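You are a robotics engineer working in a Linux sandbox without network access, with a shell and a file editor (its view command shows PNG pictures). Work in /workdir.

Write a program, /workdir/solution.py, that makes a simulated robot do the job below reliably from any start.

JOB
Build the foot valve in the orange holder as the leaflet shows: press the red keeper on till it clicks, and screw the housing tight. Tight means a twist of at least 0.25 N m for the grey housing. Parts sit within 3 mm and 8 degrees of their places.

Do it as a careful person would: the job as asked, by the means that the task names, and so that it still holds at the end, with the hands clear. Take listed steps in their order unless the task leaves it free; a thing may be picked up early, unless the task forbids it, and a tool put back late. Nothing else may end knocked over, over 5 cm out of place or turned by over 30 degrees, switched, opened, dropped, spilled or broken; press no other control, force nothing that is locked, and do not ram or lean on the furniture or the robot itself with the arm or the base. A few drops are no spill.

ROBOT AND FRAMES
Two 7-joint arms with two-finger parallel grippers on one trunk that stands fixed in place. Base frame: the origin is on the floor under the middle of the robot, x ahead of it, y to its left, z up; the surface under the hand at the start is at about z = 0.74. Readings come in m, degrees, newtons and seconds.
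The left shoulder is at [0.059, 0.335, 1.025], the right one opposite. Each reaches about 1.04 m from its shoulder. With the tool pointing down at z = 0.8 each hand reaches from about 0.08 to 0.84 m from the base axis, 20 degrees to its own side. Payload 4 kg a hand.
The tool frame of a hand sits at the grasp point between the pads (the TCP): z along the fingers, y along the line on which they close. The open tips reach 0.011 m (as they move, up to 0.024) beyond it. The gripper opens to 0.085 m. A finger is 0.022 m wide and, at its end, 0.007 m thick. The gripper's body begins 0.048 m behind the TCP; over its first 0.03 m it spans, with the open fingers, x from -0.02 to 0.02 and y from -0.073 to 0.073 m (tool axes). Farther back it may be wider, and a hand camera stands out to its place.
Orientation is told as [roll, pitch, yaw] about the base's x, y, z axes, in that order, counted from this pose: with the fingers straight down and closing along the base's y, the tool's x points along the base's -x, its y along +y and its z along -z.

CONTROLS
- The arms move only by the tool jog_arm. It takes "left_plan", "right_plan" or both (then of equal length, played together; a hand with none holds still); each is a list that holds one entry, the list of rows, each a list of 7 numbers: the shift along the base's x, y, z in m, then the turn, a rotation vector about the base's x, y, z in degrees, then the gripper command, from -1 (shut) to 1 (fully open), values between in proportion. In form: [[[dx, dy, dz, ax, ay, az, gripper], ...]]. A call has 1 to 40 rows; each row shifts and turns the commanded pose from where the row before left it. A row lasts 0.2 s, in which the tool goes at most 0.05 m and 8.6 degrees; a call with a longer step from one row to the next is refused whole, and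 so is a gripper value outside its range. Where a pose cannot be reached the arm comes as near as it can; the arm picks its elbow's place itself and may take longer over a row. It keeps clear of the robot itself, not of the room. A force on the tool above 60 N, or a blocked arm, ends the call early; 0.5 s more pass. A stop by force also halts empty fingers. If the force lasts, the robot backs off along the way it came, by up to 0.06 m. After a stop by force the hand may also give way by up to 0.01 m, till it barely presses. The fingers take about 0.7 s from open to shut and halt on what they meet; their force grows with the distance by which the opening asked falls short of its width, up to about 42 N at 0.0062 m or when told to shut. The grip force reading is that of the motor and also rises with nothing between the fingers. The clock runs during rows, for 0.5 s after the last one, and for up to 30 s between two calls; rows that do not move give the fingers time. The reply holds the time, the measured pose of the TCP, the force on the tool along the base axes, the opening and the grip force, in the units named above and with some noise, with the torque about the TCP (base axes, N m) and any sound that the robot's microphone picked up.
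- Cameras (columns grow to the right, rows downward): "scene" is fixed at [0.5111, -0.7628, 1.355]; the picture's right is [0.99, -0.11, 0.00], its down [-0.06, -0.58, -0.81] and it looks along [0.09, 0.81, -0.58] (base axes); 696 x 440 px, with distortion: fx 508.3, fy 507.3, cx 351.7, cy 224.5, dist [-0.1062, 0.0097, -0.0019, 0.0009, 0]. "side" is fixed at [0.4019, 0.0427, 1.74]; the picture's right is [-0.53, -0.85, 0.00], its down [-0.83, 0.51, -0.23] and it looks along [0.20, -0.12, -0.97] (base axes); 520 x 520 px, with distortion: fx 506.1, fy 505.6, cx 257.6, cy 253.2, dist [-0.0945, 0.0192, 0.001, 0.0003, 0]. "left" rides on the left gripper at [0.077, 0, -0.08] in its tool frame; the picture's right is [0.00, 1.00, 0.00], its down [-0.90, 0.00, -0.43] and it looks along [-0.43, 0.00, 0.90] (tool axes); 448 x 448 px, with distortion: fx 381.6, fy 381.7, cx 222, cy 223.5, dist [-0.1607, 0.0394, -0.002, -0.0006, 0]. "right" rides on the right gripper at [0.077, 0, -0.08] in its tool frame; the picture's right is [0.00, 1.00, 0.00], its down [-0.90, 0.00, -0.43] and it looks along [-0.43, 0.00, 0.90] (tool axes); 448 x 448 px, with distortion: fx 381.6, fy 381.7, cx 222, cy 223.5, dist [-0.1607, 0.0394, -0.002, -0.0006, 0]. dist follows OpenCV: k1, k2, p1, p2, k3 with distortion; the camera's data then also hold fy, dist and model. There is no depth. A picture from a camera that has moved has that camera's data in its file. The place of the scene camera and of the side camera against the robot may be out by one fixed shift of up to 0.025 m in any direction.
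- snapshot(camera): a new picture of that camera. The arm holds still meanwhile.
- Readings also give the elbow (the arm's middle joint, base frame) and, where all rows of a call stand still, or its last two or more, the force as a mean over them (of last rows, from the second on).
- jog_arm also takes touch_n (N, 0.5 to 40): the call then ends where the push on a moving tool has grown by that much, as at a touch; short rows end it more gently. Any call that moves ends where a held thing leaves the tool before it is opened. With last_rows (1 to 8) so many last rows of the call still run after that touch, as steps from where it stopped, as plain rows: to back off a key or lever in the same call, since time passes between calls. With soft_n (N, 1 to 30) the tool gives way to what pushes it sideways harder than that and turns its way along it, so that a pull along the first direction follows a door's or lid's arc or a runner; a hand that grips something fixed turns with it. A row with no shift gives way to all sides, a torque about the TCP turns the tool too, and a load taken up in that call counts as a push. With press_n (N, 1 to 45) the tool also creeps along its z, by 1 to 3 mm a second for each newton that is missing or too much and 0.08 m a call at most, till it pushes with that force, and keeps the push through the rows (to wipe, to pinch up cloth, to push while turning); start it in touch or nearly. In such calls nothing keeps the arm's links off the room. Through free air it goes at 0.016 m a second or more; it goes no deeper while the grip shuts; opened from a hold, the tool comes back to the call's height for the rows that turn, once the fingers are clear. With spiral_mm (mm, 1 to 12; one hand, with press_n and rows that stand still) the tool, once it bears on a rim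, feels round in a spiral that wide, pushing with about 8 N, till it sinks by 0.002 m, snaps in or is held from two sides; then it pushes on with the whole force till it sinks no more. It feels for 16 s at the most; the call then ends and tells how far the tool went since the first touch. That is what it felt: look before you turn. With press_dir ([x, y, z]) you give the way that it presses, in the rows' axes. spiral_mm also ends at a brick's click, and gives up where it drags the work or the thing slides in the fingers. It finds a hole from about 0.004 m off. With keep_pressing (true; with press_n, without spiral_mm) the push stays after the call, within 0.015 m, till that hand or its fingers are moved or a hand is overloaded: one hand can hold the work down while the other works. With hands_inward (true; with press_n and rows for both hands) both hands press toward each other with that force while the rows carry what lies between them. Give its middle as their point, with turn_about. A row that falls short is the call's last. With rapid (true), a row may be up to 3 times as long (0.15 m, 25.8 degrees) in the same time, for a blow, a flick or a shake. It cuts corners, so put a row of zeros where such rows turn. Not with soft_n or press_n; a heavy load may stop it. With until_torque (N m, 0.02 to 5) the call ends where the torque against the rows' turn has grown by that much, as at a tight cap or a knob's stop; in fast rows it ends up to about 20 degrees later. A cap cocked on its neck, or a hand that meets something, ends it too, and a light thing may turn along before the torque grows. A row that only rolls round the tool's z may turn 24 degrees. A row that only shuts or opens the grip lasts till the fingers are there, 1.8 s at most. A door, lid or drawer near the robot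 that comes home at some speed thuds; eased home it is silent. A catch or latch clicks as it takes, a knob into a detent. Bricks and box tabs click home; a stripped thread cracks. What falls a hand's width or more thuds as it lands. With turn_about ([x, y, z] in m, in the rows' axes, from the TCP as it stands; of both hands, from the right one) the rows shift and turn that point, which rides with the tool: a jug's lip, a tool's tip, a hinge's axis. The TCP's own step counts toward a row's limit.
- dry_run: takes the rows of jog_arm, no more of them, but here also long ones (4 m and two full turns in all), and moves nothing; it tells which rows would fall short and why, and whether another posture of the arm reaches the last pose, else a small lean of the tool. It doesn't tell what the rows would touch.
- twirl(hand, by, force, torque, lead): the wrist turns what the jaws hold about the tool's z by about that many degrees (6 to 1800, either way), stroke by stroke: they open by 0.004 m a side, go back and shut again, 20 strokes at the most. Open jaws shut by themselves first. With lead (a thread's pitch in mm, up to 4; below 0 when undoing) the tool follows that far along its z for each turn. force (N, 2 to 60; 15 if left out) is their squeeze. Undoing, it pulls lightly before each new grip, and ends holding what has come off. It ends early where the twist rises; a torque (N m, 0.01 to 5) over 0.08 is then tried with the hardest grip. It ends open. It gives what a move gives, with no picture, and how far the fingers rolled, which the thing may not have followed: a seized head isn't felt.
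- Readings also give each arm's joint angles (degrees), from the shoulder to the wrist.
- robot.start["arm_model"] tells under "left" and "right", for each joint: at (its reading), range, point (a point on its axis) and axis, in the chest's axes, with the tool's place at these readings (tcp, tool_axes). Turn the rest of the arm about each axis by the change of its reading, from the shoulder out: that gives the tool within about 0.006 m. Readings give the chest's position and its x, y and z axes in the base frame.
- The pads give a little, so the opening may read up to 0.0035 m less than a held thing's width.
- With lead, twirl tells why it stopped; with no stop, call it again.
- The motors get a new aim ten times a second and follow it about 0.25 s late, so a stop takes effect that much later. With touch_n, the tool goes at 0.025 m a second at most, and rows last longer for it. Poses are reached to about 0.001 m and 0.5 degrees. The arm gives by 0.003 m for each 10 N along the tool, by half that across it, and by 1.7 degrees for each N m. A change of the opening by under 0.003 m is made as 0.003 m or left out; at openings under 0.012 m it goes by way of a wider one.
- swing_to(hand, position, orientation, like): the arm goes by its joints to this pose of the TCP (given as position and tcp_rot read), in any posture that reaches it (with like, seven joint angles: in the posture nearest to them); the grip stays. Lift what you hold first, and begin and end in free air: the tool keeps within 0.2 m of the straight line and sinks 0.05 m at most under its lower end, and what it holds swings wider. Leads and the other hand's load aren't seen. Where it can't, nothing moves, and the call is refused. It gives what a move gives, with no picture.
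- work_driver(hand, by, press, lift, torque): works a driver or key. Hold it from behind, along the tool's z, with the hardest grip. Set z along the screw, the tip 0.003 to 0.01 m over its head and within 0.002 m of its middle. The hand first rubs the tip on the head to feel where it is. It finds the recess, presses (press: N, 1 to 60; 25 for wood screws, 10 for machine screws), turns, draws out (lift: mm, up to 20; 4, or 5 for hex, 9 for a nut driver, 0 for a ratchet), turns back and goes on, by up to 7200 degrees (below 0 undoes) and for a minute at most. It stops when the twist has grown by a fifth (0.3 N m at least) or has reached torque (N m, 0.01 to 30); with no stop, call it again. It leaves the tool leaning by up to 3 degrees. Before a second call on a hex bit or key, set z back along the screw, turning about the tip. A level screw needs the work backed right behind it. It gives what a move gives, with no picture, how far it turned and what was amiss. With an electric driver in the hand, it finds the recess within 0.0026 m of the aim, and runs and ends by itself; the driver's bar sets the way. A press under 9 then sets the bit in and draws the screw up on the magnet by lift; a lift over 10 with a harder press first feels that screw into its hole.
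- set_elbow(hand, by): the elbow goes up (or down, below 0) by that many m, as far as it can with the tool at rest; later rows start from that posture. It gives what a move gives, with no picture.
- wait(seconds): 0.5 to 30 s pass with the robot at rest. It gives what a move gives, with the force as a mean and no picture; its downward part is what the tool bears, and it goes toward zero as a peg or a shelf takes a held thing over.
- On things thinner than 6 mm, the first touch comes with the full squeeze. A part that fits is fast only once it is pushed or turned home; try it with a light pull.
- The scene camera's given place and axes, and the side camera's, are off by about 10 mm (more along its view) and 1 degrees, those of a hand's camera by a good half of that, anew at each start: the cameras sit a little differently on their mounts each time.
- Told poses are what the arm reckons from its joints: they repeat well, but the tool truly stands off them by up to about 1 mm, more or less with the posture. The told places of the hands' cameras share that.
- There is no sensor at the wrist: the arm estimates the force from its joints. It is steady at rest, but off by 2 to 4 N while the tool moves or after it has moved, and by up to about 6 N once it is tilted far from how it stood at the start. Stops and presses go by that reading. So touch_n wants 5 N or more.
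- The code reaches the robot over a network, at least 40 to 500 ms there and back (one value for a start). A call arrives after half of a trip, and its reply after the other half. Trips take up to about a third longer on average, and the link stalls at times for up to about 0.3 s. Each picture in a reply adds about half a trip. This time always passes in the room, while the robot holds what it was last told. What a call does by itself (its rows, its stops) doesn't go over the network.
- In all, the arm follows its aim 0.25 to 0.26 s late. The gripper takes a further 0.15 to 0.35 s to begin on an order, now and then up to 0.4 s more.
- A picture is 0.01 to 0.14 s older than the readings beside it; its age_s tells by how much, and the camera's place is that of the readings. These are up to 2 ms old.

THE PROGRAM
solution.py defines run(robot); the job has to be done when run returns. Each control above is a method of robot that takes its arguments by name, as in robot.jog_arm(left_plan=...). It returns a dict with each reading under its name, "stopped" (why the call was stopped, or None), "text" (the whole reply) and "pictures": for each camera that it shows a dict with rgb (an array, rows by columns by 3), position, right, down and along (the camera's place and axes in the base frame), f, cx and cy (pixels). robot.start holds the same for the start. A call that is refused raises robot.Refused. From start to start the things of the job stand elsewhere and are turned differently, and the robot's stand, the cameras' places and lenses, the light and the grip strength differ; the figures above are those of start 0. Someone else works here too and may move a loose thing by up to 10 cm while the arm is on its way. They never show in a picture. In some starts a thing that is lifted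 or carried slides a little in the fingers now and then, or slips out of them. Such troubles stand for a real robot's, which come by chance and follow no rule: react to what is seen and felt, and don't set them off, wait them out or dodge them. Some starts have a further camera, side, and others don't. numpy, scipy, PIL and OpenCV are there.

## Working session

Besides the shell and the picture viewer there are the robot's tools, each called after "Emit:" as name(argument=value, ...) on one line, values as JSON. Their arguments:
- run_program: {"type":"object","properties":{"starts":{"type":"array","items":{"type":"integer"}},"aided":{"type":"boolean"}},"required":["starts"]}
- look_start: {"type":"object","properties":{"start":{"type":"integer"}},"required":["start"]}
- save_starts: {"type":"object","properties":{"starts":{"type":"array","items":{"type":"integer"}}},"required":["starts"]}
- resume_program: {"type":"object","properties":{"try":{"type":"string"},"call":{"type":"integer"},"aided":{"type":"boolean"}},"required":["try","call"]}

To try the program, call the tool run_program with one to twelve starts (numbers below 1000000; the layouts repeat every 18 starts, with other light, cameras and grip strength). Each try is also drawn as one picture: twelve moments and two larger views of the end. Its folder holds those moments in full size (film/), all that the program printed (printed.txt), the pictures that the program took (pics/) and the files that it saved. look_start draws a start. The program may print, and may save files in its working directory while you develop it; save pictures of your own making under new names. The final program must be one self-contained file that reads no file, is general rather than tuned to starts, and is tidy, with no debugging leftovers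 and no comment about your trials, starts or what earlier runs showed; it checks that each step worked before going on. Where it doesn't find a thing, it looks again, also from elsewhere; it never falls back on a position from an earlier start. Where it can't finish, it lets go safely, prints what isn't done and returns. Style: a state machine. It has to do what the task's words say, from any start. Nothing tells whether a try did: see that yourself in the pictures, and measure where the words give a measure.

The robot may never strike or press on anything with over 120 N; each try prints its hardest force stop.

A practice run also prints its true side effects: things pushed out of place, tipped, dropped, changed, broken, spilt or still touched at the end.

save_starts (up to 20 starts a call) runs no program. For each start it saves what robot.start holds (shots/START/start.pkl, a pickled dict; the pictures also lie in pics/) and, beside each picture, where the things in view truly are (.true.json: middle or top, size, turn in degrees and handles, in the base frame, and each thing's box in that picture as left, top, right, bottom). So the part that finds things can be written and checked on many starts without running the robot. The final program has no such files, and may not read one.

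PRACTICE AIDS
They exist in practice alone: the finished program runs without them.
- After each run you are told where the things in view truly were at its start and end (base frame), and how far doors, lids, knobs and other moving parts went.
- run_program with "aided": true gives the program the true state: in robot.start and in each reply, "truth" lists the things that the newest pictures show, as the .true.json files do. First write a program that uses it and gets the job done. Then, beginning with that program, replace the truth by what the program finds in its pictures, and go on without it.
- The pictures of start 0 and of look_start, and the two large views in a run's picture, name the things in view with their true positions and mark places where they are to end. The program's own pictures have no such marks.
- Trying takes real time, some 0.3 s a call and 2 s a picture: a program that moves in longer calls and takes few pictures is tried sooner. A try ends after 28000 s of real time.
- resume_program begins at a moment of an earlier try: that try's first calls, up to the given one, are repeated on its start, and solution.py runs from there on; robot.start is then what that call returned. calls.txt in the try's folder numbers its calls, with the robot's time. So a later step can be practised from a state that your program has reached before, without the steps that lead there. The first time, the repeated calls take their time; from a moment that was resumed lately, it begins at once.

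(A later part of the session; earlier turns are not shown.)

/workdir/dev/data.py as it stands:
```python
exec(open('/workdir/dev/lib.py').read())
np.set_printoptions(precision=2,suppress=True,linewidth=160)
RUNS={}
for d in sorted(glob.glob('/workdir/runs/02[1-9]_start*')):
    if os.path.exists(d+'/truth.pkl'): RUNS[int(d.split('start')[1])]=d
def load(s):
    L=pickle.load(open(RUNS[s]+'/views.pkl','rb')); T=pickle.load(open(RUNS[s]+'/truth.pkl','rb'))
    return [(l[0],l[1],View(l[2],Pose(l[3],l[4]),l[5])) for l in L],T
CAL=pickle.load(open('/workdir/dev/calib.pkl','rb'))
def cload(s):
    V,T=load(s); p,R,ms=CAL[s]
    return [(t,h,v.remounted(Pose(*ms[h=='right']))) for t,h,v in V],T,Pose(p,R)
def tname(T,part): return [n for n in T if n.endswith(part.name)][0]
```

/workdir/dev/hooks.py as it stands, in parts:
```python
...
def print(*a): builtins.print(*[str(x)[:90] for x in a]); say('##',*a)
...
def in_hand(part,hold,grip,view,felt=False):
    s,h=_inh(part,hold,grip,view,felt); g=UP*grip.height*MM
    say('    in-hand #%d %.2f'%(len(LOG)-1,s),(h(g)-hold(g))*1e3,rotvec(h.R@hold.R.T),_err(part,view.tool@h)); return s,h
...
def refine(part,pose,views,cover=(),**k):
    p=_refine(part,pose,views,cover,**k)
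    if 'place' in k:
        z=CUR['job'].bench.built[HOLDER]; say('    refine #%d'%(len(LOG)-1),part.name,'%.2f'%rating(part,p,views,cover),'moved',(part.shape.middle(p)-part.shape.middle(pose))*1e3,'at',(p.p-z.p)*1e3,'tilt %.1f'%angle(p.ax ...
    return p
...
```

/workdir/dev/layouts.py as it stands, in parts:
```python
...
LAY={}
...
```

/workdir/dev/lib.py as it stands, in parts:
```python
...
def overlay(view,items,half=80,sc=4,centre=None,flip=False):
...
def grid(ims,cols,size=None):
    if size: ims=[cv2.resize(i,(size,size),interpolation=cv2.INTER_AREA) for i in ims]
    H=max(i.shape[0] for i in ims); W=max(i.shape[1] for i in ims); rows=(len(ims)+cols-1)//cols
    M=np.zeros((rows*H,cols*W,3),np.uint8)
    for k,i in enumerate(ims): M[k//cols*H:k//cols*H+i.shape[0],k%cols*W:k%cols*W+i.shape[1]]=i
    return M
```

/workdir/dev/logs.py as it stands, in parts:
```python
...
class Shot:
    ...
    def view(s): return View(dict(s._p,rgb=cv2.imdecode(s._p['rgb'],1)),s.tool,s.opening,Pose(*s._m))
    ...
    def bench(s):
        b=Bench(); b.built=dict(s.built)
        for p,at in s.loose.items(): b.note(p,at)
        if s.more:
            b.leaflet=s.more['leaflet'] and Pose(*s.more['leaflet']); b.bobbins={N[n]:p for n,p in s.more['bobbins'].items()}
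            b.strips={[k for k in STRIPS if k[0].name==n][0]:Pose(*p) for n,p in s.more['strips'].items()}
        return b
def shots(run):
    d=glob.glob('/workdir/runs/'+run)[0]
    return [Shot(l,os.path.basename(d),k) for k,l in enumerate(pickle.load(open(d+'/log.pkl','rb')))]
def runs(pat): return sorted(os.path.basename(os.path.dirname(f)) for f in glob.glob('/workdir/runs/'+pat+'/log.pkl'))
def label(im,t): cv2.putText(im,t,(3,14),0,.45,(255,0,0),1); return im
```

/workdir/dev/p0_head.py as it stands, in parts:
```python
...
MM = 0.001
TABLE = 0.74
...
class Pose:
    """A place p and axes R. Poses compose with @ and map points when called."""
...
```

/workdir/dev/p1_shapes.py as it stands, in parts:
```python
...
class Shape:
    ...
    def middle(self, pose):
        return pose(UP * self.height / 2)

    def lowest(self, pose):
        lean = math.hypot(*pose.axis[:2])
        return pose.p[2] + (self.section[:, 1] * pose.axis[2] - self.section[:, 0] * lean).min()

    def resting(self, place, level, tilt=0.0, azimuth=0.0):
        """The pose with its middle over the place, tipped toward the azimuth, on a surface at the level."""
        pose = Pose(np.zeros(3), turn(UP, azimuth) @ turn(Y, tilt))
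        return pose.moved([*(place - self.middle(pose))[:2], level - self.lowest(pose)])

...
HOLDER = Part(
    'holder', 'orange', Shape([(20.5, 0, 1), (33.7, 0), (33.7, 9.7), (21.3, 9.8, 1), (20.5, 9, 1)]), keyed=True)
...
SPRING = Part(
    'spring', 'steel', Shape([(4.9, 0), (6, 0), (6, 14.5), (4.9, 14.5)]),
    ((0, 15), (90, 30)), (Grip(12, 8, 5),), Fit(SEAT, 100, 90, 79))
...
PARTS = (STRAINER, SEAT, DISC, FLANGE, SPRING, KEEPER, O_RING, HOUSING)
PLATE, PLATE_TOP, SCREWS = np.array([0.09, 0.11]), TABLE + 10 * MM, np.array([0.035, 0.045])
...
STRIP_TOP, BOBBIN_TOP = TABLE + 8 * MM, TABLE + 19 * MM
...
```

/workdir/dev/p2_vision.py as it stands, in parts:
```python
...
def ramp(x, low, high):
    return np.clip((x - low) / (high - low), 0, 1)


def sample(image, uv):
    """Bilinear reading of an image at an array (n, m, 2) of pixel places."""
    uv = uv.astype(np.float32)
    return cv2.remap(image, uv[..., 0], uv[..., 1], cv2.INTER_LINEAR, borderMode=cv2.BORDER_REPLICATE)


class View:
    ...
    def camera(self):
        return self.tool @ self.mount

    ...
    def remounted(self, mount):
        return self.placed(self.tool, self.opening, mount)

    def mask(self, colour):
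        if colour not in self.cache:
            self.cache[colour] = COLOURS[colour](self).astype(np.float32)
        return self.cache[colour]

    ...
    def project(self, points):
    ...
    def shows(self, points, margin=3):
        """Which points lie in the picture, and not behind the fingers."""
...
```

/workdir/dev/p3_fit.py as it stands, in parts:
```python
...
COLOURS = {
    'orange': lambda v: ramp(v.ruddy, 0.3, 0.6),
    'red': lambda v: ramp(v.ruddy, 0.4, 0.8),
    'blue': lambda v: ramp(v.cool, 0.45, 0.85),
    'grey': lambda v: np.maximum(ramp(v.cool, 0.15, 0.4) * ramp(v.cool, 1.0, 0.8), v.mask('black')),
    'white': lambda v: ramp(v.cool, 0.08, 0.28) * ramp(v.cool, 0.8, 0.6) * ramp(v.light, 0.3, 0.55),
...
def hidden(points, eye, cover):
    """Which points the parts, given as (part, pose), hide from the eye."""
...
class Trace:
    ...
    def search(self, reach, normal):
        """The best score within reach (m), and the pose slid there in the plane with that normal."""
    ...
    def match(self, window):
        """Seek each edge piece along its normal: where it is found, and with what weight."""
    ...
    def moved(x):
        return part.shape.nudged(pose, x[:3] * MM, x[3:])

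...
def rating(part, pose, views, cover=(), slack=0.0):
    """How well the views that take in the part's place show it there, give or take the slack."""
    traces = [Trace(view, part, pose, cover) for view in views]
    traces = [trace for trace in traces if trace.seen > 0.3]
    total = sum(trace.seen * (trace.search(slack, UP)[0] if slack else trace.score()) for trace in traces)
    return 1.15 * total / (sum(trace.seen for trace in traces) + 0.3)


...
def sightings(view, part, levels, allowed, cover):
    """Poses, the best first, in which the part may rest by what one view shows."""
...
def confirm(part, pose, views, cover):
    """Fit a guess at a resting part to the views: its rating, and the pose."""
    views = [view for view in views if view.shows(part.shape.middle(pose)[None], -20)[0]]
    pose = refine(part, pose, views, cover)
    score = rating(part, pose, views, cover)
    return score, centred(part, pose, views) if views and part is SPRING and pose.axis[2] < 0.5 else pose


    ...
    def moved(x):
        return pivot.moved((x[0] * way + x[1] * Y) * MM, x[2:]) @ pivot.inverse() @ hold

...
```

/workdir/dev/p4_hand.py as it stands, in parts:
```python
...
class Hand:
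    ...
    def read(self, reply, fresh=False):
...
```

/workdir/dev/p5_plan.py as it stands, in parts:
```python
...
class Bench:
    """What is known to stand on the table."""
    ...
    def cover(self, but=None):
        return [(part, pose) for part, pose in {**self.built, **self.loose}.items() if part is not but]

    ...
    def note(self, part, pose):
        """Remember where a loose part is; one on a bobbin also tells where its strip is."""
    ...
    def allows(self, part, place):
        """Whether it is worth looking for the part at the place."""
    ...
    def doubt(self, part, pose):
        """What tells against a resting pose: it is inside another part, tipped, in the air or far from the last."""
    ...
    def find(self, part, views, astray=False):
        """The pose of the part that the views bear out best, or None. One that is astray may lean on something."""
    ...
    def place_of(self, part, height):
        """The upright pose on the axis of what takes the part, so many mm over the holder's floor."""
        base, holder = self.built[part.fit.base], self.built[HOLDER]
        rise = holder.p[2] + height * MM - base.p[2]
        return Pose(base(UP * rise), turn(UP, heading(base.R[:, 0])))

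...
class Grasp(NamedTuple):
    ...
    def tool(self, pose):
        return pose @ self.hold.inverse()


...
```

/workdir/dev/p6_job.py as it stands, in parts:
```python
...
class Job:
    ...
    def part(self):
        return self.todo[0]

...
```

Emit:
run_program(starts=[8,0,1,6], aided=true)

```text
start 8: the program ran to its end; ended at 502 s after 319 calls; force stops 0; side effects: none; picture: runs/028_start8/film.png
truly, at the start (base frame, m): blue strainer middle [0.576, 0.031, 0.769], turned 48.0 degrees; stemmed seat middle [0.578, 0.368, 0.764], turned 45.0 degrees; rubber disc middle [0.676, 0.31, 0.761], turned -101.0 degrees; brass flange middle [0.703, 0.047, 0.764], turned -93.0 degrees; steel spring middle [0.652, -0.051, 0.746], turned 88.0 degrees; black o-ring middle [0.69, 0.384, 0.761], turned -101.0 degrees; red keeper middle [0.698, -0.062, 0.764], turned -93.0 degrees; grey housing middle [0.457, 0.082, 0.766], turned 152.0 degrees; short bobbin strip middle [0.683, 0.347, 0.751], turned -101.0 degrees; long bobbin strip middle [0.7, -0.008, 0.751], turned -93.0 degrees
truly, at the end (base frame, m): blue strainer middle [0.618, 0.15, 0.779], turned 30.0 degrees; stemmed seat middle [0.619, 0.15, 0.826], turned 51.0 degrees; rubber disc middle [0.829, 0.252, 0.742], turned 71.0 degrees; brass flange middle [0.703, 0.047, 0.764], turned -93.0 degrees; steel spring middle [0.652, -0.051, 0.746], turned 88.0 degrees; black o-ring middle [0.69, 0.384, 0.761], turned -101.0 degrees; red keeper middle [0.698, -0.062, 0.764], turned -93.0 degrees; grey housing middle [0.457, 0.082, 0.766], turned 152.0 degrees; short bobbin strip middle [0.683, 0.347, 0.751], turned -101.0 degrees
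Setback with the strainer: it slipped from the fingers
Setback with the disc: it slipped from the fingers
Setback with the disc: it is not where it seemed to be
Setback with the disc: there is no way to take it
Setback with the disc: there is no way to take it
Setback with the disc: there is no way to take it
Setback with the disc: there is no way to take it
Setback with the disc: there is no way to take it
Setback with the disc: there is no way to take it
Setback with the disc: there is no way to take it
Setback with the disc: there is no way to take it
Setback with the disc: there is no way to take it
Setback with the disc: there is no way to take it
Setback with the disc: there is no way to take it
Setback with the disc: there is no way to take it
Setback with the disc: there is no way to take it
Setback with the disc: there is no way to take it
Setback with the disc: there is no way to take it
Setback with the disc: there is no way to take it
Setback with the disc: there is no way to take it
Setback with the disc: there is no way to take it
Setback with the disc: there is no way to take it
Not done: disc, flange, spring, keeper, o-ring, housing

start 0: the program ran to its end; ended at 864 s after 455 calls; force stops 0; side effects: none; picture: runs/028_start0/film.png
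truly, at the start (base frame, m): blue strainer middle [0.503, -0.02, 0.769], turned 80.0 degrees; stemmed seat middle [0.798, -0.114, 0.764], turned 73.0 degrees; rubber disc middle [0.592, 0.197, 0.761], turned -88.0 degrees; brass flange middle [0.718, 0.003, 0.764], turned -89.0 degrees; steel spring middle [0.613, -0.216, 0.747], turned -152.0 degrees; black o-ring middle [0.59, 0.271, 0.761], turned -88.0 degrees; red keeper middle [0.719, -0.107, 0.764], turned -89.0 degrees; grey housing middle [0.758, -0.338, 0.766], turned 47.0 degrees; short bobbin strip middle [0.591, 0.234, 0.751], turned -88.0 degrees; long bobbin strip middle [0.719, -0.052, 0.751], turned -89.0 degrees
truly, at the end (base frame, m): blue strainer middle [0.618, 0.05, 0.779], turned 30.0 degrees; stemmed seat middle [0.618, 0.051, 0.826], turned 72.0 degrees; rubber disc middle [0.619, 0.05, 0.816], turned -91.0 degrees; brass flange middle [0.618, 0.05, 0.824], turned -91.0 degrees; steel spring middle [0.618, 0.052, 0.836], turned -153.0 degrees; black o-ring middle [0.618, 0.051, 0.798], turned -91.0 degrees; red keeper middle [0.618, 0.05, 0.85], turned -90.0 degrees; grey housing middle [0.618, 0.05, 0.842], turned -115.0 degrees; short bobbin strip middle [0.591, 0.234, 0.751], turned -88.0 degrees
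Setback with the strainer: it slipped from the fingers
The foot valve is built: the keeper has clicked and the housing is tight.

start 1: the program ran to its end; ended at 763 s after 417 calls; force stops 0; side effects: none; picture: runs/028_start1/film.png
truly, at the start (base frame, m): blue strainer middle [0.39, -0.079, 0.769], turned 180.0 degrees; stemmed seat middle [0.686, -0.154, 0.764], turned -43.0 degrees; rubber disc middle [0.549, 0.13, 0.761], turned -76.0 degrees; brass flange middle [0.608, -0.124, 0.764], turned -106.0 degrees; steel spring middle [0.457, -0.271, 0.747], turned 78.0 degrees; black o-ring middle [0.532, 0.203, 0.761], turned -76.0 degrees; red keeper middle [0.578, -0.23, 0.764], turned -106.0 degrees; grey housing middle [0.41, -0.375, 0.766], turned -41.0 degrees; short bobbin strip middle [0.541, 0.166, 0.751], turned -76.0 degrees; long bobbin strip middle [0.593, -0.177, 0.751], turned -106.0 degrees
truly, at the end (base frame, m): blue strainer middle [0.518, -0.05, 0.779], turned 150.0 degrees; stemmed seat middle [0.518, -0.051, 0.826], turned -31.0 degrees; rubber disc middle [0.518, -0.051, 0.816], turned -71.0 degrees; brass flange middle [0.518, -0.05, 0.824], turned -102.0 degrees; steel spring middle [0.517, -0.05, 0.836], turned 87.0 degrees; black o-ring middle [0.518, -0.05, 0.798], turned -75.0 degrees; red keeper middle [0.518, -0.051, 0.85], turned -99.0 degrees; grey housing middle [0.518, -0.05, 0.842], turned 82.0 degrees; short bobbin strip middle [0.541, 0.166, 0.751], turned -76.0 degrees
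Setback with the flange: it slipped from the fingers
Setback with the spring: it is not where it seemed to be
The foot valve is built: the keeper has clicked and the housing is tight.

start 6: the program ran to its end; ended at 732 s after 372 calls; force stops 0; side effects: none; picture: runs/028_start6/film.png
truly, at the start (base frame, m): blue strainer middle [0.58, -0.014, 0.769], turned 107.0 degrees; stemmed seat middle [0.683, -0.26, 0.764], turned 1.0 degrees; rubber disc middle [0.721, 0.243, 0.761], turned -103.0 degrees; brass flange middle [0.708, -0.059, 0.764], turned -103.0 degrees; steel spring middle [0.837, 0.119, 0.747], turned 81.0 degrees; black o-ring middle [0.738, 0.316, 0.761], turned -103.0 degrees; red keeper middle [0.684, -0.166, 0.764], turned -103.0 degrees; grey housing middle [0.849, -0.009, 0.766], turned -89.0 degrees; long bobbin strip middle [0.696, -0.113, 0.751], turned -103.0 degrees; short bobbin strip middle [0.73, 0.279, 0.751], turned -103.0 degrees
truly, at the end (base frame, m): blue strainer middle [0.668, 0.05, 0.779], turned 91.0 degrees; stemmed seat middle [0.667, 0.05, 0.826], turned 32.0 degrees; rubber disc middle [0.668, 0.05, 0.816], turned -72.0 degrees; brass flange middle [0.667, 0.05, 0.824], turned -103.0 degrees; steel spring middle [0.667, 0.049, 0.836], turned 81.0 degrees; black o-ring middle [0.668, 0.05, 0.798], turned -102.0 degrees; red keeper middle [0.667, 0.05, 0.85], turned -11.0 degrees; grey housing middle [0.668, 0.05, 0.842], turned 106.0 degrees
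The foot valve is built: the keeper has clicked and the housing is tight.
```

```bash
cd /workdir && sed -n '/strainer\/LOCATE/,$p' runs/028_start8/trace.txt | cut -c1-200 | head -100
```

```text
strainer/LOCATE call 63 t 114 cpu 25
    find #19 strainer ('1.65', [577.0, 31.0, 769.0], 0) err [ 0.6 -0.2 -0.2] tilt 0/0
strainer/PICK call 69 t 142 cpu 26
    plan left w 40.6  open 59 [184.5  -0.   -0. ] phi 0
    sink False went 16.4 of 15.3 side [-0.5 -0.8]  F [0.2 1.7 1.8]
    closed 42.1 force 21.6 calls 1
    stop: stopped in row 4 (left hand): the held thing left the tool; the commanded pose is now the measured one @ [575.5  29.6 823.6]
## Setback with the strainer: it slipped from the fingers
strainer/RECOVER call 79 t 167 cpu 27
strainer/LOCATE call 81 t 170 cpu 27
    find #22 strainer ('1.64', [577.0, 32.0, 769.0], 0) err [-0.3 -0.6 -0.3] tilt 0/0
strainer/PICK call 87 t 174 cpu 36
    plan left w 40.6  open 59 [180.5   0.    0. ] phi 0
    sink False went 15.8 of 15.3 side [ 0.2 -0.3]  F [0.6 2.2 4.3]
    closed 42.1 force 21.6 calls 1
    in-hand #24 1.51 [-0.   0.1 -0. ] [-0.  -0.3  0.1] err [-0.8 -0.2  0.3] tilt 0/0
strainer/INSERT call 97 t 197 cpu 37
    in-hand #25 1.52 [0.1 0.1 0.1] [0.1 0.  0.2] err [-0.3 -0.  -0.4] tilt 0/1
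    refine #25 holder 1.45 moved [-0.3 -0.2  0. ] at [-0.3 -0.2  0. ] tilt 0.0 
    sink False went 8.6 of 9.0 side [-0.2 -0.5] bottom 6.4 F [-0.8  1.1  1.5]
    sink False went 6.0 of 9.0 side [-0.  -0.2] bottom 0.0 F [-1.4  1.4  6.1]
strainer/INSPECT call 106 t 213 cpu 38
    refine #27 strainer 1.73 moved [-0.1 -0.7 -0.5] at [ 0.2 -0.6 -0.5] tilt 0.7 err [-0.1 -0.8 -0.8] tilt 1/0
strainer/NEXT_PART call 112 t 217 cpu 38
seat/LOCATE call 112 t 217 cpu 38
    find #29 seat ('1.22', [578.0, 368.0, 764.0], 0) err [ 0.  -0.1 -0.2] tilt 0/0
seat/PICK call 118 t 222 cpu 39
    plan left w 6  open 24 [180.   0.  -0.] phi 0
    sink False went 28.4 of 28.4 side [-0.1  0.4]  F [0.3 0.  2.5]
    closed 5.9 force 20.2 calls 1
    in-hand #31 0.76 [0.2 0.3 0.2] [-0.2  0.1 -0. ] err [-0.1 -0.5  0.2] tilt 0/0
seat/INSERT call 128 t 238 cpu 40
    in-hand #32 0.90 [-0.  0. -0.] [ 0.  -0.3 -0. ] err [-0.4  0.1  0.2] tilt 0/0
    refine #32 strainer 1.54 moved [-0.1  0.1 -0. ] at [-0.2 -0.6 -0. ] tilt 0.0 err [-0.2 -0.7 -0.3] tilt 0/0
    sink False went 8.9 of 9.0 side [0.6 0.3] bottom 54.2 F [0.1 0.9 1.8]
    sink False went 2.3 of 5.0 side [1.1 0.2] bottom 51.8 F [-0.6  1.7  5.3]
seat/INSPECT call 137 t 254 cpu 40
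    refine #34 seat 1.36 moved [0.8 0.5 0.7] at [ 0.5 -0.4 52.7] tilt 0.4 err [-0.3 -0.4  0.5] tilt 0/0
seat/NEXT_PART call 143 t 258 cpu 41
disc/LOCATE call 143 t 258 cpu 41
    find #36 disc ('1.43', [676.0, 310.0, 761.0], 0) err [ 0.1 -0.1  0.1] tilt 0/0
disc/PICK call 149 t 263 cpu 41
    plan left w 32  open 50 [225.  -0.   0.] phi 0
    sink False went 12.2 of 11.9 side [ 0.1 -0. ]  F [1.  1.9 4.7]
    closed 31.3 force 8.7 calls 1
    in-hand #38 1.39 [-0.2  0.3 -0.2] [-0.2  2.9  0.1] err [-0.3 -0.4 -0.3] tilt 3/1
disc/INSERT call 159 t 278 cpu 42
    heard thud
    stop: stopped in row 11 (left hand): the held thing left the tool; the commanded pose is now the measured one @ [623.2 176.  894.1]
## Setback with the disc: it slipped from the fingers
disc/RECOVER call 161 t 281 cpu 42
disc/LOCATE call 161 t 281 cpu 42
    find #40 disc ('1.02', [440.0, 96.0, 741.0], 6) err [-389.1 -155.5   -0.9] tilt 6/180
    find #42 disc None true [829. 252. 742.] 180
## Setback with the disc: it is not where it seemed to be
disc/RECOVER call 173 t 295 cpu 48
disc/LOCATE call 173 t 295 cpu 48
disc/SURVEY call 173 t 295 cpu 48
disc/TAKE_STOCK call 199 t 329 cpu 48
    find #50 housing ('0.86', [457.0, 82.0, 766.0], 90) 
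    find #50 o-ring ('1.18', [690.0, 384.0, 761.0], 0) 
    find #50 disc ('1.36', [829.0, 252.0, 742.0], 0) 
    find #50 flange ('1.32', [702.0, 47.0, 764.0], 0) 
    find #50 keeper ('1.55', [697.0, -63.0, 764.0], 0) 
    find #50 spring ('0.95', [455.0, -579.0, 746.0], 90) 
disc/LOCATE call 199 t 329 cpu 58
    find #52 disc ('1.39', [829.0, 251.0, 742.0], 0) err [ 0.2 -0.6  0.1] tilt 0/180
disc/PICK call 207 t 350 cpu 62
## Setback with the disc: there is no way to take it
disc/RECOVER call 207 t 350 cpu 62
disc/LOCATE call 207 t 350 cpu 62
    find #54 disc ('1.35', [829.0, 251.0, 742.0], 0) err [ 0.1 -0.6  0.1] tilt 0/180
disc/PICK call 213 t 359 cpu 66
## Setback with the disc: there is no way to take it
disc/RECOVER call 213 t 359 cpu 66
disc/LOCATE call 213 t 359 cpu 66
    find #56 disc ('1.40', [829.0, 251.0, 742.0], 0) err [ 0.1 -0.8  0.1] tilt 0/180
disc/PICK call 219 t 368 cpu 70
## Setback with the disc: there is no way to take it
disc/RECOVER call 219 t 368 cpu 70
disc/LOCATE call 219 t 368 cpu 70
    find #58 disc ('1.38', [829.0, 251.0, 742.0], 0) err [-0.  -0.6  0.1] tilt 0/180
disc/PICK call 225 t 376 cpu 74
## Setback with the disc: there is no way to take it
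disc/RECOVER call 225 t 376 cpu 74
disc/LOCATE call 225 t 376 cpu 74
    find #60 disc ('1.38', [829.0, 252.0, 742.0], 0) err [-0.1 -0.4  0.1] tilt 0/180
disc/PICK call 231 t 385 cpu 77
## Setback with the disc: there is no way to take it
disc/RECOVER call 231 t 385 cpu 78
disc/LOCATE call 231 t 385 cpu 78
    find #62 disc ('1.35', [829.0, 251.0, 742.0], 0) err [ 0.  -0.8  0.1] tilt 0/180
disc/PICK call 237 t 393 cpu 80
## Setback with the disc: there is no way to take it
disc/RECOVER call 237 t 393 cpu 80
disc/LOCATE call 237 t 393 cpu 80
    find #64 disc ('1.40', [829.0, 251.0, 742.0], 0) err [ 0.1 -0.7  0.1] tilt 0/180
disc/PICK call 243 t 400 cpu 83
## Setback with the disc: there is no way to take it
disc/RECOVER call 243 t 400 cpu 83
```

View /workdir/runs/028_start8/film.png

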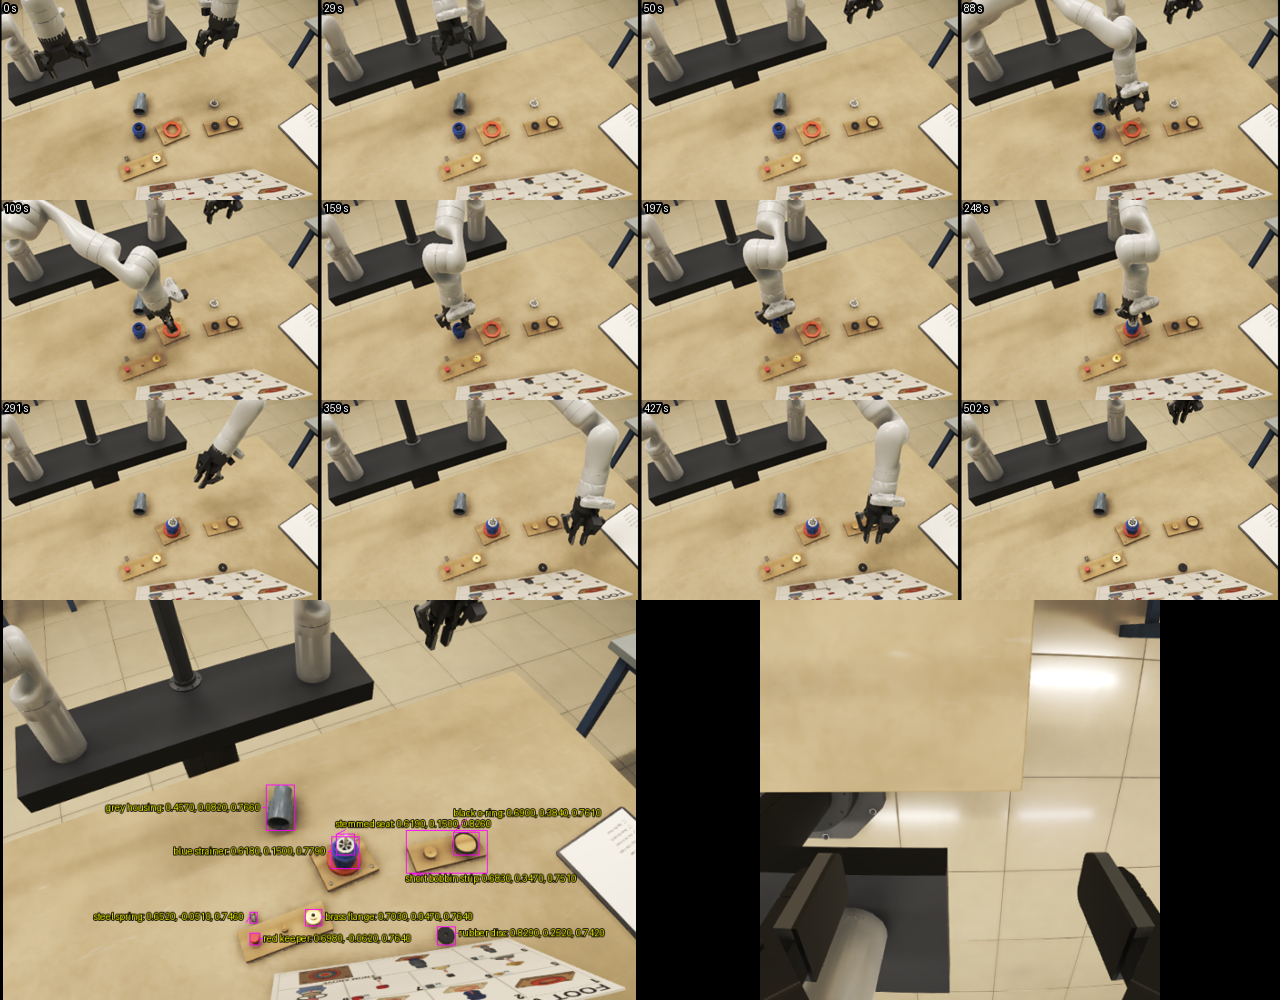

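```bash
cd /workdir && cat > dev/sum.py <<'EOF'
import sys,glob,re
AB=dict(SURVEY='SV',CALIBRATE='CAL',TAKE_STOCK='TS',LOCATE='L',PICK='P',SET_DOWN='SD',INSERT='I',SCREW='SC',INSPECT='v',CLICK='C',NEXT_PART='',RECOVER='',FINISH='F')
for pat in sys.argv[1:]:
  for f in sorted(glob.glob('/workdir/runs/'+pat+'/trace.txt')):
    out=[];cur=None;last=''
    for l in open(f):
        m=re.match(r'(\S+)/(\w+) call (\d+) t (\d+)',l)
        if m:
            if m[1]!=cur: cur=m[1]; out.append('\n  '+cur[:4]+':')
            out.append(AB.get(m[2],m[2])); t=m[4]; st=m[2]
        elif l.startswith('## Setback'): out.append('<'+l.split(': ',1)[1].strip().replace('it ','').replace('the ','')[:34]+'>')
        elif l.startswith('## Not') or l.startswith('CRASH'): out.append('!!'+l.strip()[:60])
        elif 'FORCED' in l: out.append('FD')
        elif l.startswith('    plan'):
            w=l.split(); a=re.search(r'\[(.*)\]',l)[1].split(); out.append('(%s%s%s %d/%d φ%s)'%(w[1][0],w[3],'*' if 'makeshift' in l else '',float(a[1]),float(a[2]),w[-1]))
        elif l.startswith('    swing') and st!='SURVEY': out.append('SWING')
        elif l.startswith('    HELD'): out.append('HELD')
        elif l.startswith('    find') and st=='LOCATE':
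            e=re.search(r'err \[(.*)\] tilt (\d+)/(\S+)',l)
            if 'None' in l.split('true')[0]: out.append('none')
            elif e:
                d=max(abs(float(x)) for x in e[1].split())
                if d>2.5 or int(e[2])>3: out.append('[e%.0f t%s/%s]'%(d,e[2],e[3]))
    rows=' '.join(x for x in out if x).split('\n')[1:]
    rows=[r.strip() for r in rows if not re.fullmatch(r'\s*\S+ (SV CAL TS )?L P \(\S+ -?\d+/0 φ\d+\) I v( C)?\s*|\s*-: F\s*|\s*hous: L P \(\S+ \S+ φ\d+\) I SD L P \(\S+ \S+ φ\d+\) I SC v\s*',r)]
    print(f.split('/')[-2],'t',t,'|',' | '.join(r[:420] for r in rows))
EOF
python dev/sum.py '028*'; sed -n 1,14p runs/028_start8/trace.txt | cut -c1-150;  sed -n 1,14p runs/028_start1/trace.txt | cut -c1-150
```

```text
028_start0 t 858 | stra: SV CAL TS L P (l40.6 0/0 φ0) <slipped from fingers> L [e1 t82/82] [e1 t82/82] [e1 t82/82] P (r51 -42/0 φ40) I SD L P (l40.6 0/0 φ0) I v | hous: L [e1 t90/90] P (r52.2 0/0 φ90) I SD L [e0 t90/90] P (r52.2 35/0 φ55) I SD L P (l38 0/0 φ0) I SC v
028_start1 t 757 | flan: L P (r13.8 0/0 φ0) <slipped from fingers> L P (r13.8 0/0 φ0) I v | spri: L none none <is not where seemed to be> L SV TS L P (r12 0/0 φ0) I v | hous: L [e1 t90/90] P (r52.2 35/0 φ55) I SD L P (r38 0/0 φ0) I SC v
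028_start6 t 726 | hous: L [e0 t90/90] P (r52.2 30/-30 φ60) I SD L P (l38 0/0 φ0) I SC v
028_start8 t 491 | stra: SV CAL TS L P (l40.6 0/0 φ0) <slipped from fingers> L P (l40.6 0/0 φ0) I v | disc: L P (l32 0/0 φ0) I <slipped from fingers> L [e389 t6/180] none <is not where seemed to be> L SV TS L P <there is no way to take it> L P <there is no way to take it> L P <there is no way to take it> L P <there is no way to take it> L P <there is no way to take it> L P <there is no way to take it> L P <there is no way to take it> L P <there is no way to take it> L P <there is no way to take it> L P <there is no w
strainer/SURVEY call 0 t 0 cpu 0
    swing
    swing
strainer/CALIBRATE call 28 t 45 cpu 1
    holder [618.  149.9 750. ] [ 3.1  1.  -3.3  0.2  0.5  0.4] [-1.8 -1.9 -4.4  0.1 -0.3 -0.4]
strainer/TAKE_STOCK call 63 t 114 cpu 3
    find #17 housing ('1.03', [457.0, 82.0, 766.0], 90) 
    find #17 strainer ('1.75', [577.0, 31.0, 769.0], 0) 
    find #17 seat ('1.42', [578.0, 368.0, 764.0], 0) 
    find #17 o-ring ('1.25', [690.0, 383.0, 761.0], 0) 
    find #17 disc ('1.60', [676.0, 310.0, 761.0], 0) 
    find #17 flange ('1.38', [703.0, 47.0, 764.0], 0) 
    find #17 keeper ('1.53', [698.0, -63.0, 764.0], 0) 
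    find #17 spring ('0.64', [273.0, -14.0, 746.0], 90) 
strainer/SURVEY call 0 t 0 cpu 0
    swing
    swing
strainer/CALIBRATE call 28 t 42 cpu 1
    holder [518.1 -49.8 750. ] [-2.4 -0.9  1.2  0.2 -0.1  0. ] [ 0.5 -5.4 -1.  -0.1 -0.2 -0.3]
strainer/TAKE_STOCK call 62 t 106 cpu 5
    find #17 housing ('1.01', [411.0, -375.0, 766.0], 90) 
    find #17 strainer ('1.51', [390.0, -79.0, 769.0], 0) 
    find #17 seat ('1.52', [686.0, -154.0, 764.0], 0) 
    find #17 o-ring ('1.34', [532.0, 203.0, 761.0], 0) 
    find #17 disc ('1.55', [549.0, 130.0, 761.0], 0) 
    find #17 flange ('1.73', [609.0, -124.0, 764.0], 0) 
    find #17 keeper ('1.55', [579.0, -230.0, 764.0], 0) 
    find #17 spring ('1.18', [931.0, -531.0, 746.0], 90) 
```

```bash
cd /workdir && cat > /tmp/a.py <<'EOF'
exec(open('dev/logs.py').read())
ims=[]
for run,true,false in [('028_start8',[652,-51,746],[[273,-14,746],[455,-579,746]]),('028_start1',[457,-271,747],[[931,-531,746]])]:
    S=shots(run); mounts={s.hand:Pose(*s._m) for s in S}
    V=[s.view.remounted(mounts[s.hand]) for s in S[:18]]
    for p in [true]+false:
        p=np.array(p)*MM; n=0
        for k,v in enumerate(V):
            if v.shows(p[None])[0] and n<3:
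                n+=1; im=overlay(v,[],half=35,sc=3,centre=v.project(p)); m=v.mask('steel'); c=v.project(p)
                M=np.array([[3,0,-(c[0]-35)*3],[0,3,-(c[1]-35)*3]],float)
                ims+=[label(im,'%d %s'%(k,(p*1e3).astype(int)[:2])),cv2.cvtColor(cv2.warpAffine((m*255).astype(np.uint8),M,(210,210)),cv2.COLOR_GRAY2BGR)]
        ims+=[np.zeros((210,210,3),np.uint8)]*(6-2*n)
cv2.imwrite('/tmp/a.png',grid(ims,6))
EOF
python /tmp/a.py
```

```text
(no output)
```

View /tmp/a.png

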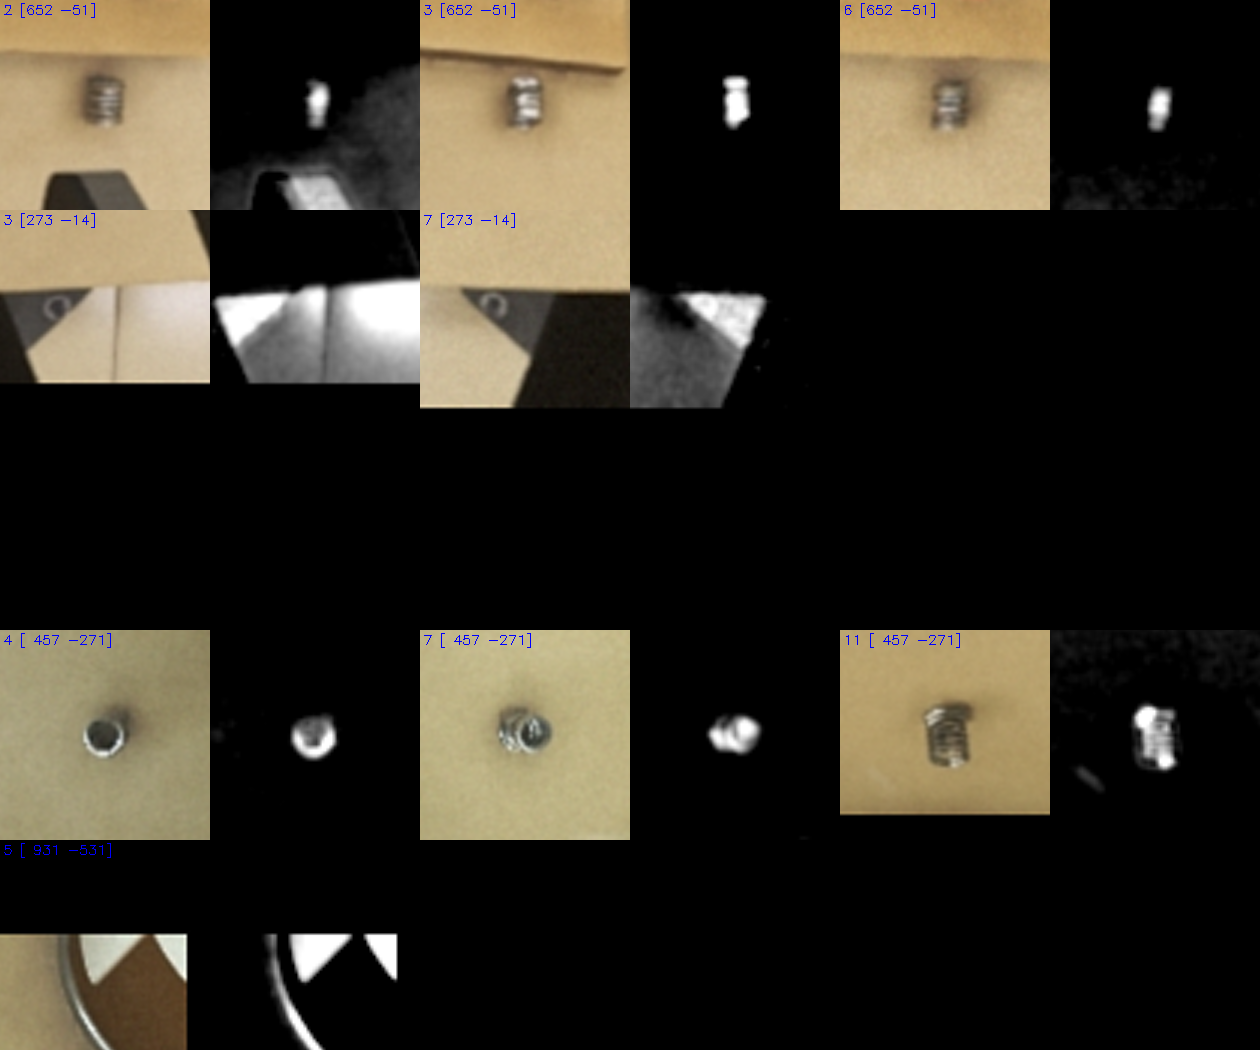

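```bash
cd /workdir && cat > dev/svset.py <<'EOF'
exec(open('/workdir/dev/data.py').read())
exec(open('/workdir/dev/logs.py').read().split('\n',1)[1])
K=pickle.load(open('/workdir/dev/known.pkl','rb'))
exec(open('/workdir/dev/layouts.py').read().split("if __name__")[0])
def true_pose(part,t):
    lv=t['foot_top_z'][0]; lv=min([TABLE,STRIP_TOP,BOBBIN_TOP],key=lambda l:abs(l-lv))
    return part.shape.resting(np.array(t['centre']),lv,t['tilt']%180,t['yaw']+30*part.keyed+90*(part is SPRING))
def surveys():
    """(name, layout, views, holder, leaflet)"""
    for s in sorted(RUNS):
        if s in CAL and s in K:
            V,T,h=cload(s); yield str(s),s%18,[v for t,_,v in V if t!='x'][:8],h,Pose(*K[s][1])
    for r in runs('02[5-9]*')+runs('0[3-9]*'):
        S=shots(r); m={s.hand:Pose(*s._m) for s in S}; s=int(r.split('start')[1])
        if len(S)>19:
            lf=[Pose(*K[k][1]) for k in K if k%18==s%18][0]
            yield r,s%18,[x.view.remounted(m[x.hand]) for x in S[:18]],S[19].built[HOLDER],lf
def truth(lay,part): return [t for n,t in LAY[lay].items() if n.endswith(part.name)][0]
EOF
cat > /tmp/a.py <<'EOF'
exec(open('dev/svset.py').read())
V,T,h=cload(18); print([(t,n) for t,n,v in V]); print(sorted(K),sorted(CAL))
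for l in range(18): t=truth(l,SPRING); print(l,t['centre'],t['tilt'],t['yaw'],end='; ')
EOF
python /tmp/a.py
```

```text
[('survey', 'left'), ('survey', 'left'), ('survey', 'left'), ('survey', 'left'), ('survey', 'right'), ('survey', 'right'), ('survey', 'right'), ('survey', 'right'), ('holder', 'left'), ('holder', 'left'), ('holder', 'left'), ('holder', 'left'), ('holder', 'left'), ('rubber disc', 'left'), ('rubber disc', 'left'), ('black o-ring', 'left'), ('black o-ring', 'left'), ('holder', 'right'), ('holder', 'right'), ('holder', 'right'), ('holder', 'right'), ('holder', 'right'), ('blue strainer', 'right'), ('blue strainer', 'right'), ('stemmed seat', 'right'), ('stemmed seat', 'right'), ('brass flange', 'right'), ('brass flange', 'right'), ('steel spring', 'right'), ('steel spring', 'right'), ('red keeper', 'right'), ('red keeper', 'right'), ('grey housing', 'right'), ('grey housing', 'right')]
[18, 19, 20, 21, 22, 23, 24, 25, 26, 28, 30, 31, 32, 33, 34] [18, 19, 20, 21, 22, 23, 24, 25, 26, 28, 30, 31, 32, 33, 34]
0 [0.613, -0.216, 0.747] 0 -152.0; 1 [0.457, -0.271, 0.747] 0 78.0; 2 [0.545, -0.06, 0.747] 0 -175.0; 3 [0.615, -0.278, 0.747] 0 53.0; 4 [0.568, 0.091, 0.747] 0 66.0; 5 [0.697, -0.125, 0.755] 0 106.0; 6 [0.837, 0.119, 0.747] 0 81.0; 7 [0.539, -0.324, 0.747] 0 -146.0; 8 [0.652, -0.051, 0.746] 90 88.0; 9 [0.624, -0.134, 0.747] 0 41.0; 10 [0.751, -0.001, 0.747] 0 -30.0; 11 [0.605, 0.215, 0.747] 0 19.0; 12 [0.709, -0.048, 0.747] 0 111.0; 13 [0.57, -0.357, 0.747] 0 163.0; 14 [0.758, 0.054, 0.747] 0 -96.0; 15 [0.643, -0.26, 0.747] 0 -31.0; 16 [0.73, -0.174, 0.747] 180 52.0; 17 [0.741, 0.084, 0.747] 0 83.0; 
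```

```bash
cd /workdir && cat > /tmp/a.py <<'EOF'
exec(open('dev/svset.py').read())
COLOURS['wood']=lambda v: ramp(v.cool,0.25,0.1)*ramp(v.cool,-0.5,-0.35)*ramp(np.abs(v.ruddy),0.3,0.2)*ramp(v.light,0.45,0.6)
def clutter(part,pose,views,cover):
    a=np.radians(np.arange(0,360,15)); m=part.shape.middle(pose)
    P=np.vstack([np.c_[m[0]+r*np.cos(a),m[1]+r*np.sin(a),0*a+part.shape.lowest(pose)] for r in part.shape.bulk+np.array([8,16])*MM])
    w=[]
    for v in views:
        if v.shows(m[None])[0]:
            ok=v.shows(P)&~hidden(P,v.camera.p,list(cover)+[(part,pose)])
            if ok.any(): w.append(sample(v.mask('wood'),v.project(P[ok])[None])[0])
    return 1-np.concatenate(w).mean() if w else 1
def darker(v): return v.light/(cv2.medianBlur((np.clip(v.light,0,2.5)*100).astype(np.uint8),41)/100+0.01)
A=COLOURS['steel']
VAR={'A':A,'B':lambda v: np.maximum(A(v),ramp(darker(v),0.8,0.6)*ramp(v.ruddy,0.3,0.2))}
def cands(b,part,views):
    levels=[TABLE,STRIP_TOP,BOBBIN_TOP,PLATE_TOP]; shape,cover,guesses=part.shape,b.cover(part),[]
    for view in views:
        for pose in sightings(view,part,levels[::2],lambda place:b.allows(part,place),cover)[:4]:
            sight=shape.middle(pose)-view.camera.p
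            guesses+=[pose.moved(sight*(level-shape.lowest(pose))/sight[2]) for level in levels]
    guesses.sort(key=lambda pose:b.doubt(part,pose)-rating(part,pose,views,cover,1.5*MM))
    return [confirm(part,pose,views,cover) for pose in guesses[:14]]
for name,lay,views,h,lf in surveys():
    b=Bench(); b.built[HOLDER]=h; b.leaflet=lf
    for p in PARTS:
        if p is not SPRING: b.note(p,true_pose(p,truth(lay,p)))
    c=np.array(truth(lay,SPRING)['centre']); out=[]
    for k,f in VAR.items():
        COLOURS['steel']=f
        for v in views: v.cache.clear()
        C=[(s-b.doubt(SPRING,p),p) for s,p in cands(b,SPRING,views)]
        t=[x for x in C if np.linalg.norm(SPRING.shape.middle(x[1])-c)<0.012]; fl=[x for x in C if x not in t]
        D=lambda L:'%.2f/%.2f'%(lambda x:(x[0],clutter(SPRING,x[1],views,b.cover(SPRING))))(max(L,key=lambda x:x[0])) if L else '    -    '
        out.append(k+' true '+D(t)+' false '+D(fl)+(' %s'%(SPRING.shape.middle(max(fl,key=lambda x:x[0])[1])[:2]*1e3).astype(int) if fl else ''))
    print(name,' | '.join(out),flush=True)
EOF
time python /tmp/a.py
```

```text
18 A true 1.15/0.00 false     -     | B true 1.10/0.00 false     -    
19 A true 1.07/0.00 false     -     | B true 1.11/0.00 false     -    
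20 A true 1.10/0.00 false     -     | B true 1.08/0.00 false     -    
21 A true 1.25/0.00 false     -     | B true 1.22/0.00 false     -    
22 A true 1.16/0.00 false     -     | B true 1.13/0.00 false     -    
23 A true 1.16/0.01 false     -     | B true 0.93/0.02 false 0.78/0.15 [470 -23]
24 A true 0.97/0.00 false     -     | B true 1.02/0.00 false     -    
25 A true 0.86/0.00 false     -     | B true 0.94/0.00 false -inf/0.24 [ 455 -133]
26 A true 0.84/0.02 false 0.93/0.00 [ 661 -556] | B true 0.94/0.03 false 0.98/1.00 [ 662 -557]
28 A true 0.82/0.00 false 0.48/0.50 [789 467] | B true 0.88/0.00 false 0.59/0.31 [271   2]
30 A true 1.03/0.00 false 0.95/1.00 [ 944 -479] | B true 0.97/0.00 false     -    
31 A true 1.08/0.00 false     -     | B true 1.01/0.00 false 0.67/0.00 [ 616 -211]
32 A true     -     false 0.93/1.00 [ 661 -560] | B true     -     false 0.91/1.00 [ 661 -559]
33 A true 1.06/0.00 false     -     | B true 1.04/0.00 false     -    
34 A true 0.81/0.00 false     -     | B true 1.12/0.00 false     -    
025_start3 A true 0.89/0.00 false -inf/0.04 [569 179] | B true 0.93/0.00 false 0.67/0.00 [ 614 -129]
026_start0 A true 0.74/0.10 false 0.61/0.31 [271  10] | B true 0.93/0.10 false 0.73/0.02 [ 725 -115]
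026_start1 A true     -     false 1.36/1.00 [ 930 -530] | B true 1.16/0.00 false     -    
026_start2 A true 1.25/0.00 false     -     | B true 1.19/0.00 false     -    
026_start4 A true 0.76/0.06 false 0.66/0.51 [271 322] | B true 1.04/0.07 false     -    
026_start5 A true 1.10/0.01 false     -     | B true 1.04/0.00 false     -    
026_start6 A true 1.31/0.00 false     -     | B true 1.33/0.00 false     -    
028_start0 A true 0.80/0.09 false 0.62/0.32 [271  10] | B true 0.98/0.09 false 0.68/0.00 [718 -52]
028_start1 A true 1.10/0.00 false 1.14/1.00 [ 931 -530] | B true 1.18/0.00 false     -    
028_start6 A true 1.32/0.00 false     -     | B true 1.35/0.00 false     -    
028_start8 A true     -     false 0.60/0.37 [273 -13] | B true 0.87/0.04 false 0.81/1.00 [ 839 -554]
real	6m46.836s
user	6m45.963s
sys	0m0.755s
```

```bash
cd /workdir && cat > /tmp/a.py <<'EOF'
exec(open('dev/logs.py').read())
def darker(v): return v.light/(cv2.medianBlur((np.clip(v.light,0,2.5)*100).astype(np.uint8),41)/100+0.01)
A=COLOURS['steel']
VAR={'A':A,'B':lambda v: np.maximum(A(v),ramp(darker(v),0.8,0.6)*ramp(v.ruddy,0.3,0.2))}
for r in runs('02[5-8]*'):
    S=[s for s in shots(r) if s.part is SPRING and s.k>18]
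    for k,f in VAR.items():
        COLOURS['steel']=f; out=[]
        for i,s in enumerate(S):
            s.view.cache.clear(); t=s.true()
            if not t: continue
            E=lambda p:'%s'%np.round((SPRING.shape.middle(p)-t['centre'])*1e3,1)
            if s.hold:
                g=SPRING.grips[0]; sc,h=in_hand(SPRING,s.hold,g,s.view); out.append('H%.2f%s'%(sc,E(s.tool@h)))
            elif s.state=='INSPECT' and S[i-1].state=='INSPECT':
                b=s.bench(); V=[S[i-1].view,s.view]; p=refine(SPRING,b.place_of(SPRING,79),V,b.cover(SPRING),place=1,height=1.5,tilt=3); out.append('V%.2f%s'%(rating(SPRING,p,V,b.cover(SPRING)),E(p)))
            elif s.state=='LOCATE' and S[i+1].state=='PICK':
                b=s.bench(); V=[S[i-1].view,s.view]; p=b.find(SPRING,V); out.append('L%.2f%s'%(rating(SPRING,p,V,b.cover(SPRING)),E(p)) if p else 'L none')
        if out: print(r[2:],k,' '.join(out[:5]))
EOF
time python /tmp/a.py
```

```text
5_start3 A L1.12[-0.7  1.1  0.3] H1.15[-0.2 -0.2 -0.2] H1.18[-1.  -0.3 -0.3] V1.33[-0.3 -0.5 -0.1]
5_start3 B L1.18[0.4 0.9 0.3] H1.27[-0.3 -0.3 -0.2] H1.28[-1.  -0.4 -0.3] V1.39[-0.2 -0.5 -0.1]
6_start0 A L0.85[-1.   0.2  0.3] H0.69[-2.2  0.3 -0.5] H0.76[-1.9 -0.7  0. ] V1.12[-1.   0.1 -1.2]
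6_start0 B L1.06[0.3 0.2 0.2] H0.87[-2.2  0.3 -0.5] H0.87[-2.  -0.7  0.1] V0.96[-1.   0.1 -1. ]
6_start1 A L1.17[-0.3  0.   0.2] H1.08[ 0.6 -0.4 -0.2] H1.12[ 0.7 -0.1  0.2] V1.22[ 0.2 -0.4 -0.4]
6_start1 B L1.16[ 0.1 -0.1  0.3] H1.12[ 0.5 -0.5 -0.2] H1.19[ 0.6 -0.1  0.2] V1.32[ 0.1 -0.3 -0.5]
6_start2 A L1.10[ 0.4 -0.   0.3] H1.00[-0.6  0.2  0.3] H0.97[ 0.1 -0.6 -0.8] V1.29[-1.  -0.5 -0.4]
6_start2 B L1.02[0.4 0.1 0.3] H1.06[-0.5  0.   0.2] H1.12[ 0.1 -0.6 -0.8] V1.37[-1.  -0.5 -0.4]
6_start4 A L1.00[-0.1  0.6  0.2] H0.82[ 0.1 -0.3 -0.2] H0.92[-0.2  0.   0.3] V1.10[ 0.3 -0.5 -0.4]
6_start4 B L0.93[ 2.1  0.1 -1. ] H1.17[-0.  -0.2 -0.2] H1.20[-0.2  0.1  0.3] V1.21[ 0.3 -0.4 -0.5]
6_start5 A L1.25[-0.4  0.4  0.2] H1.11[ 0.   0.6 -0.6] H1.24[-0.3  0.2  0. ] V1.30[-1.4  0.7 -0.7]
6_start5 B L0.83[-1.8  2.5 -9. ] H1.21[ 0.   0.5 -0.5] H1.35[-0.3  0.2  0.1] V1.31[-1.4  0.7 -0.7]
8_start0 A L0.87[-0.9  0.3  0.3] H0.63[-1.4 -0.6  0.1] H0.70[-1.9 -0.3  0. ] V1.05[-0.6 -0.8 -0.4]
8_start0 B L1.08[0.1 0.4 0.3] H0.81[-1.4 -0.6  0.1] H0.89[-2.1 -0.2  0.2] V0.98[-0.5 -0.8 -0.3]
8_start1 A L1.09[-0.3  0.1  0.2] H0.91[-0.1 -0.1  0.7] H0.91[-0.3 -0.2 -0.1] V1.31[-0.4 -0.1 -0.3]
8_start1 B L1.12[-0.1  0.1  0.2] H1.14[-0.1 -0.1  0.7] H1.13[-0.4 -0.2 -0.1] V1.47[-0.5 -0.  -0.3]
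8_start6 A L1.22[0.5 0.  0.3] H0.83[ 0.   0.5 -0.6] H0.92[-0.3 -0.3 -0.5] V1.07[-0.3 -0.2  0.1]
8_start6 B L1.29[0.2 0.  0.3] H1.08[ 0.   0.4 -0.6] H1.13[-0.3 -0.4 -0.6] V1.05[-0.3 -0.2 -0. ]
real	0m15.896s
user	0m15.765s
sys	0m0.276s
```

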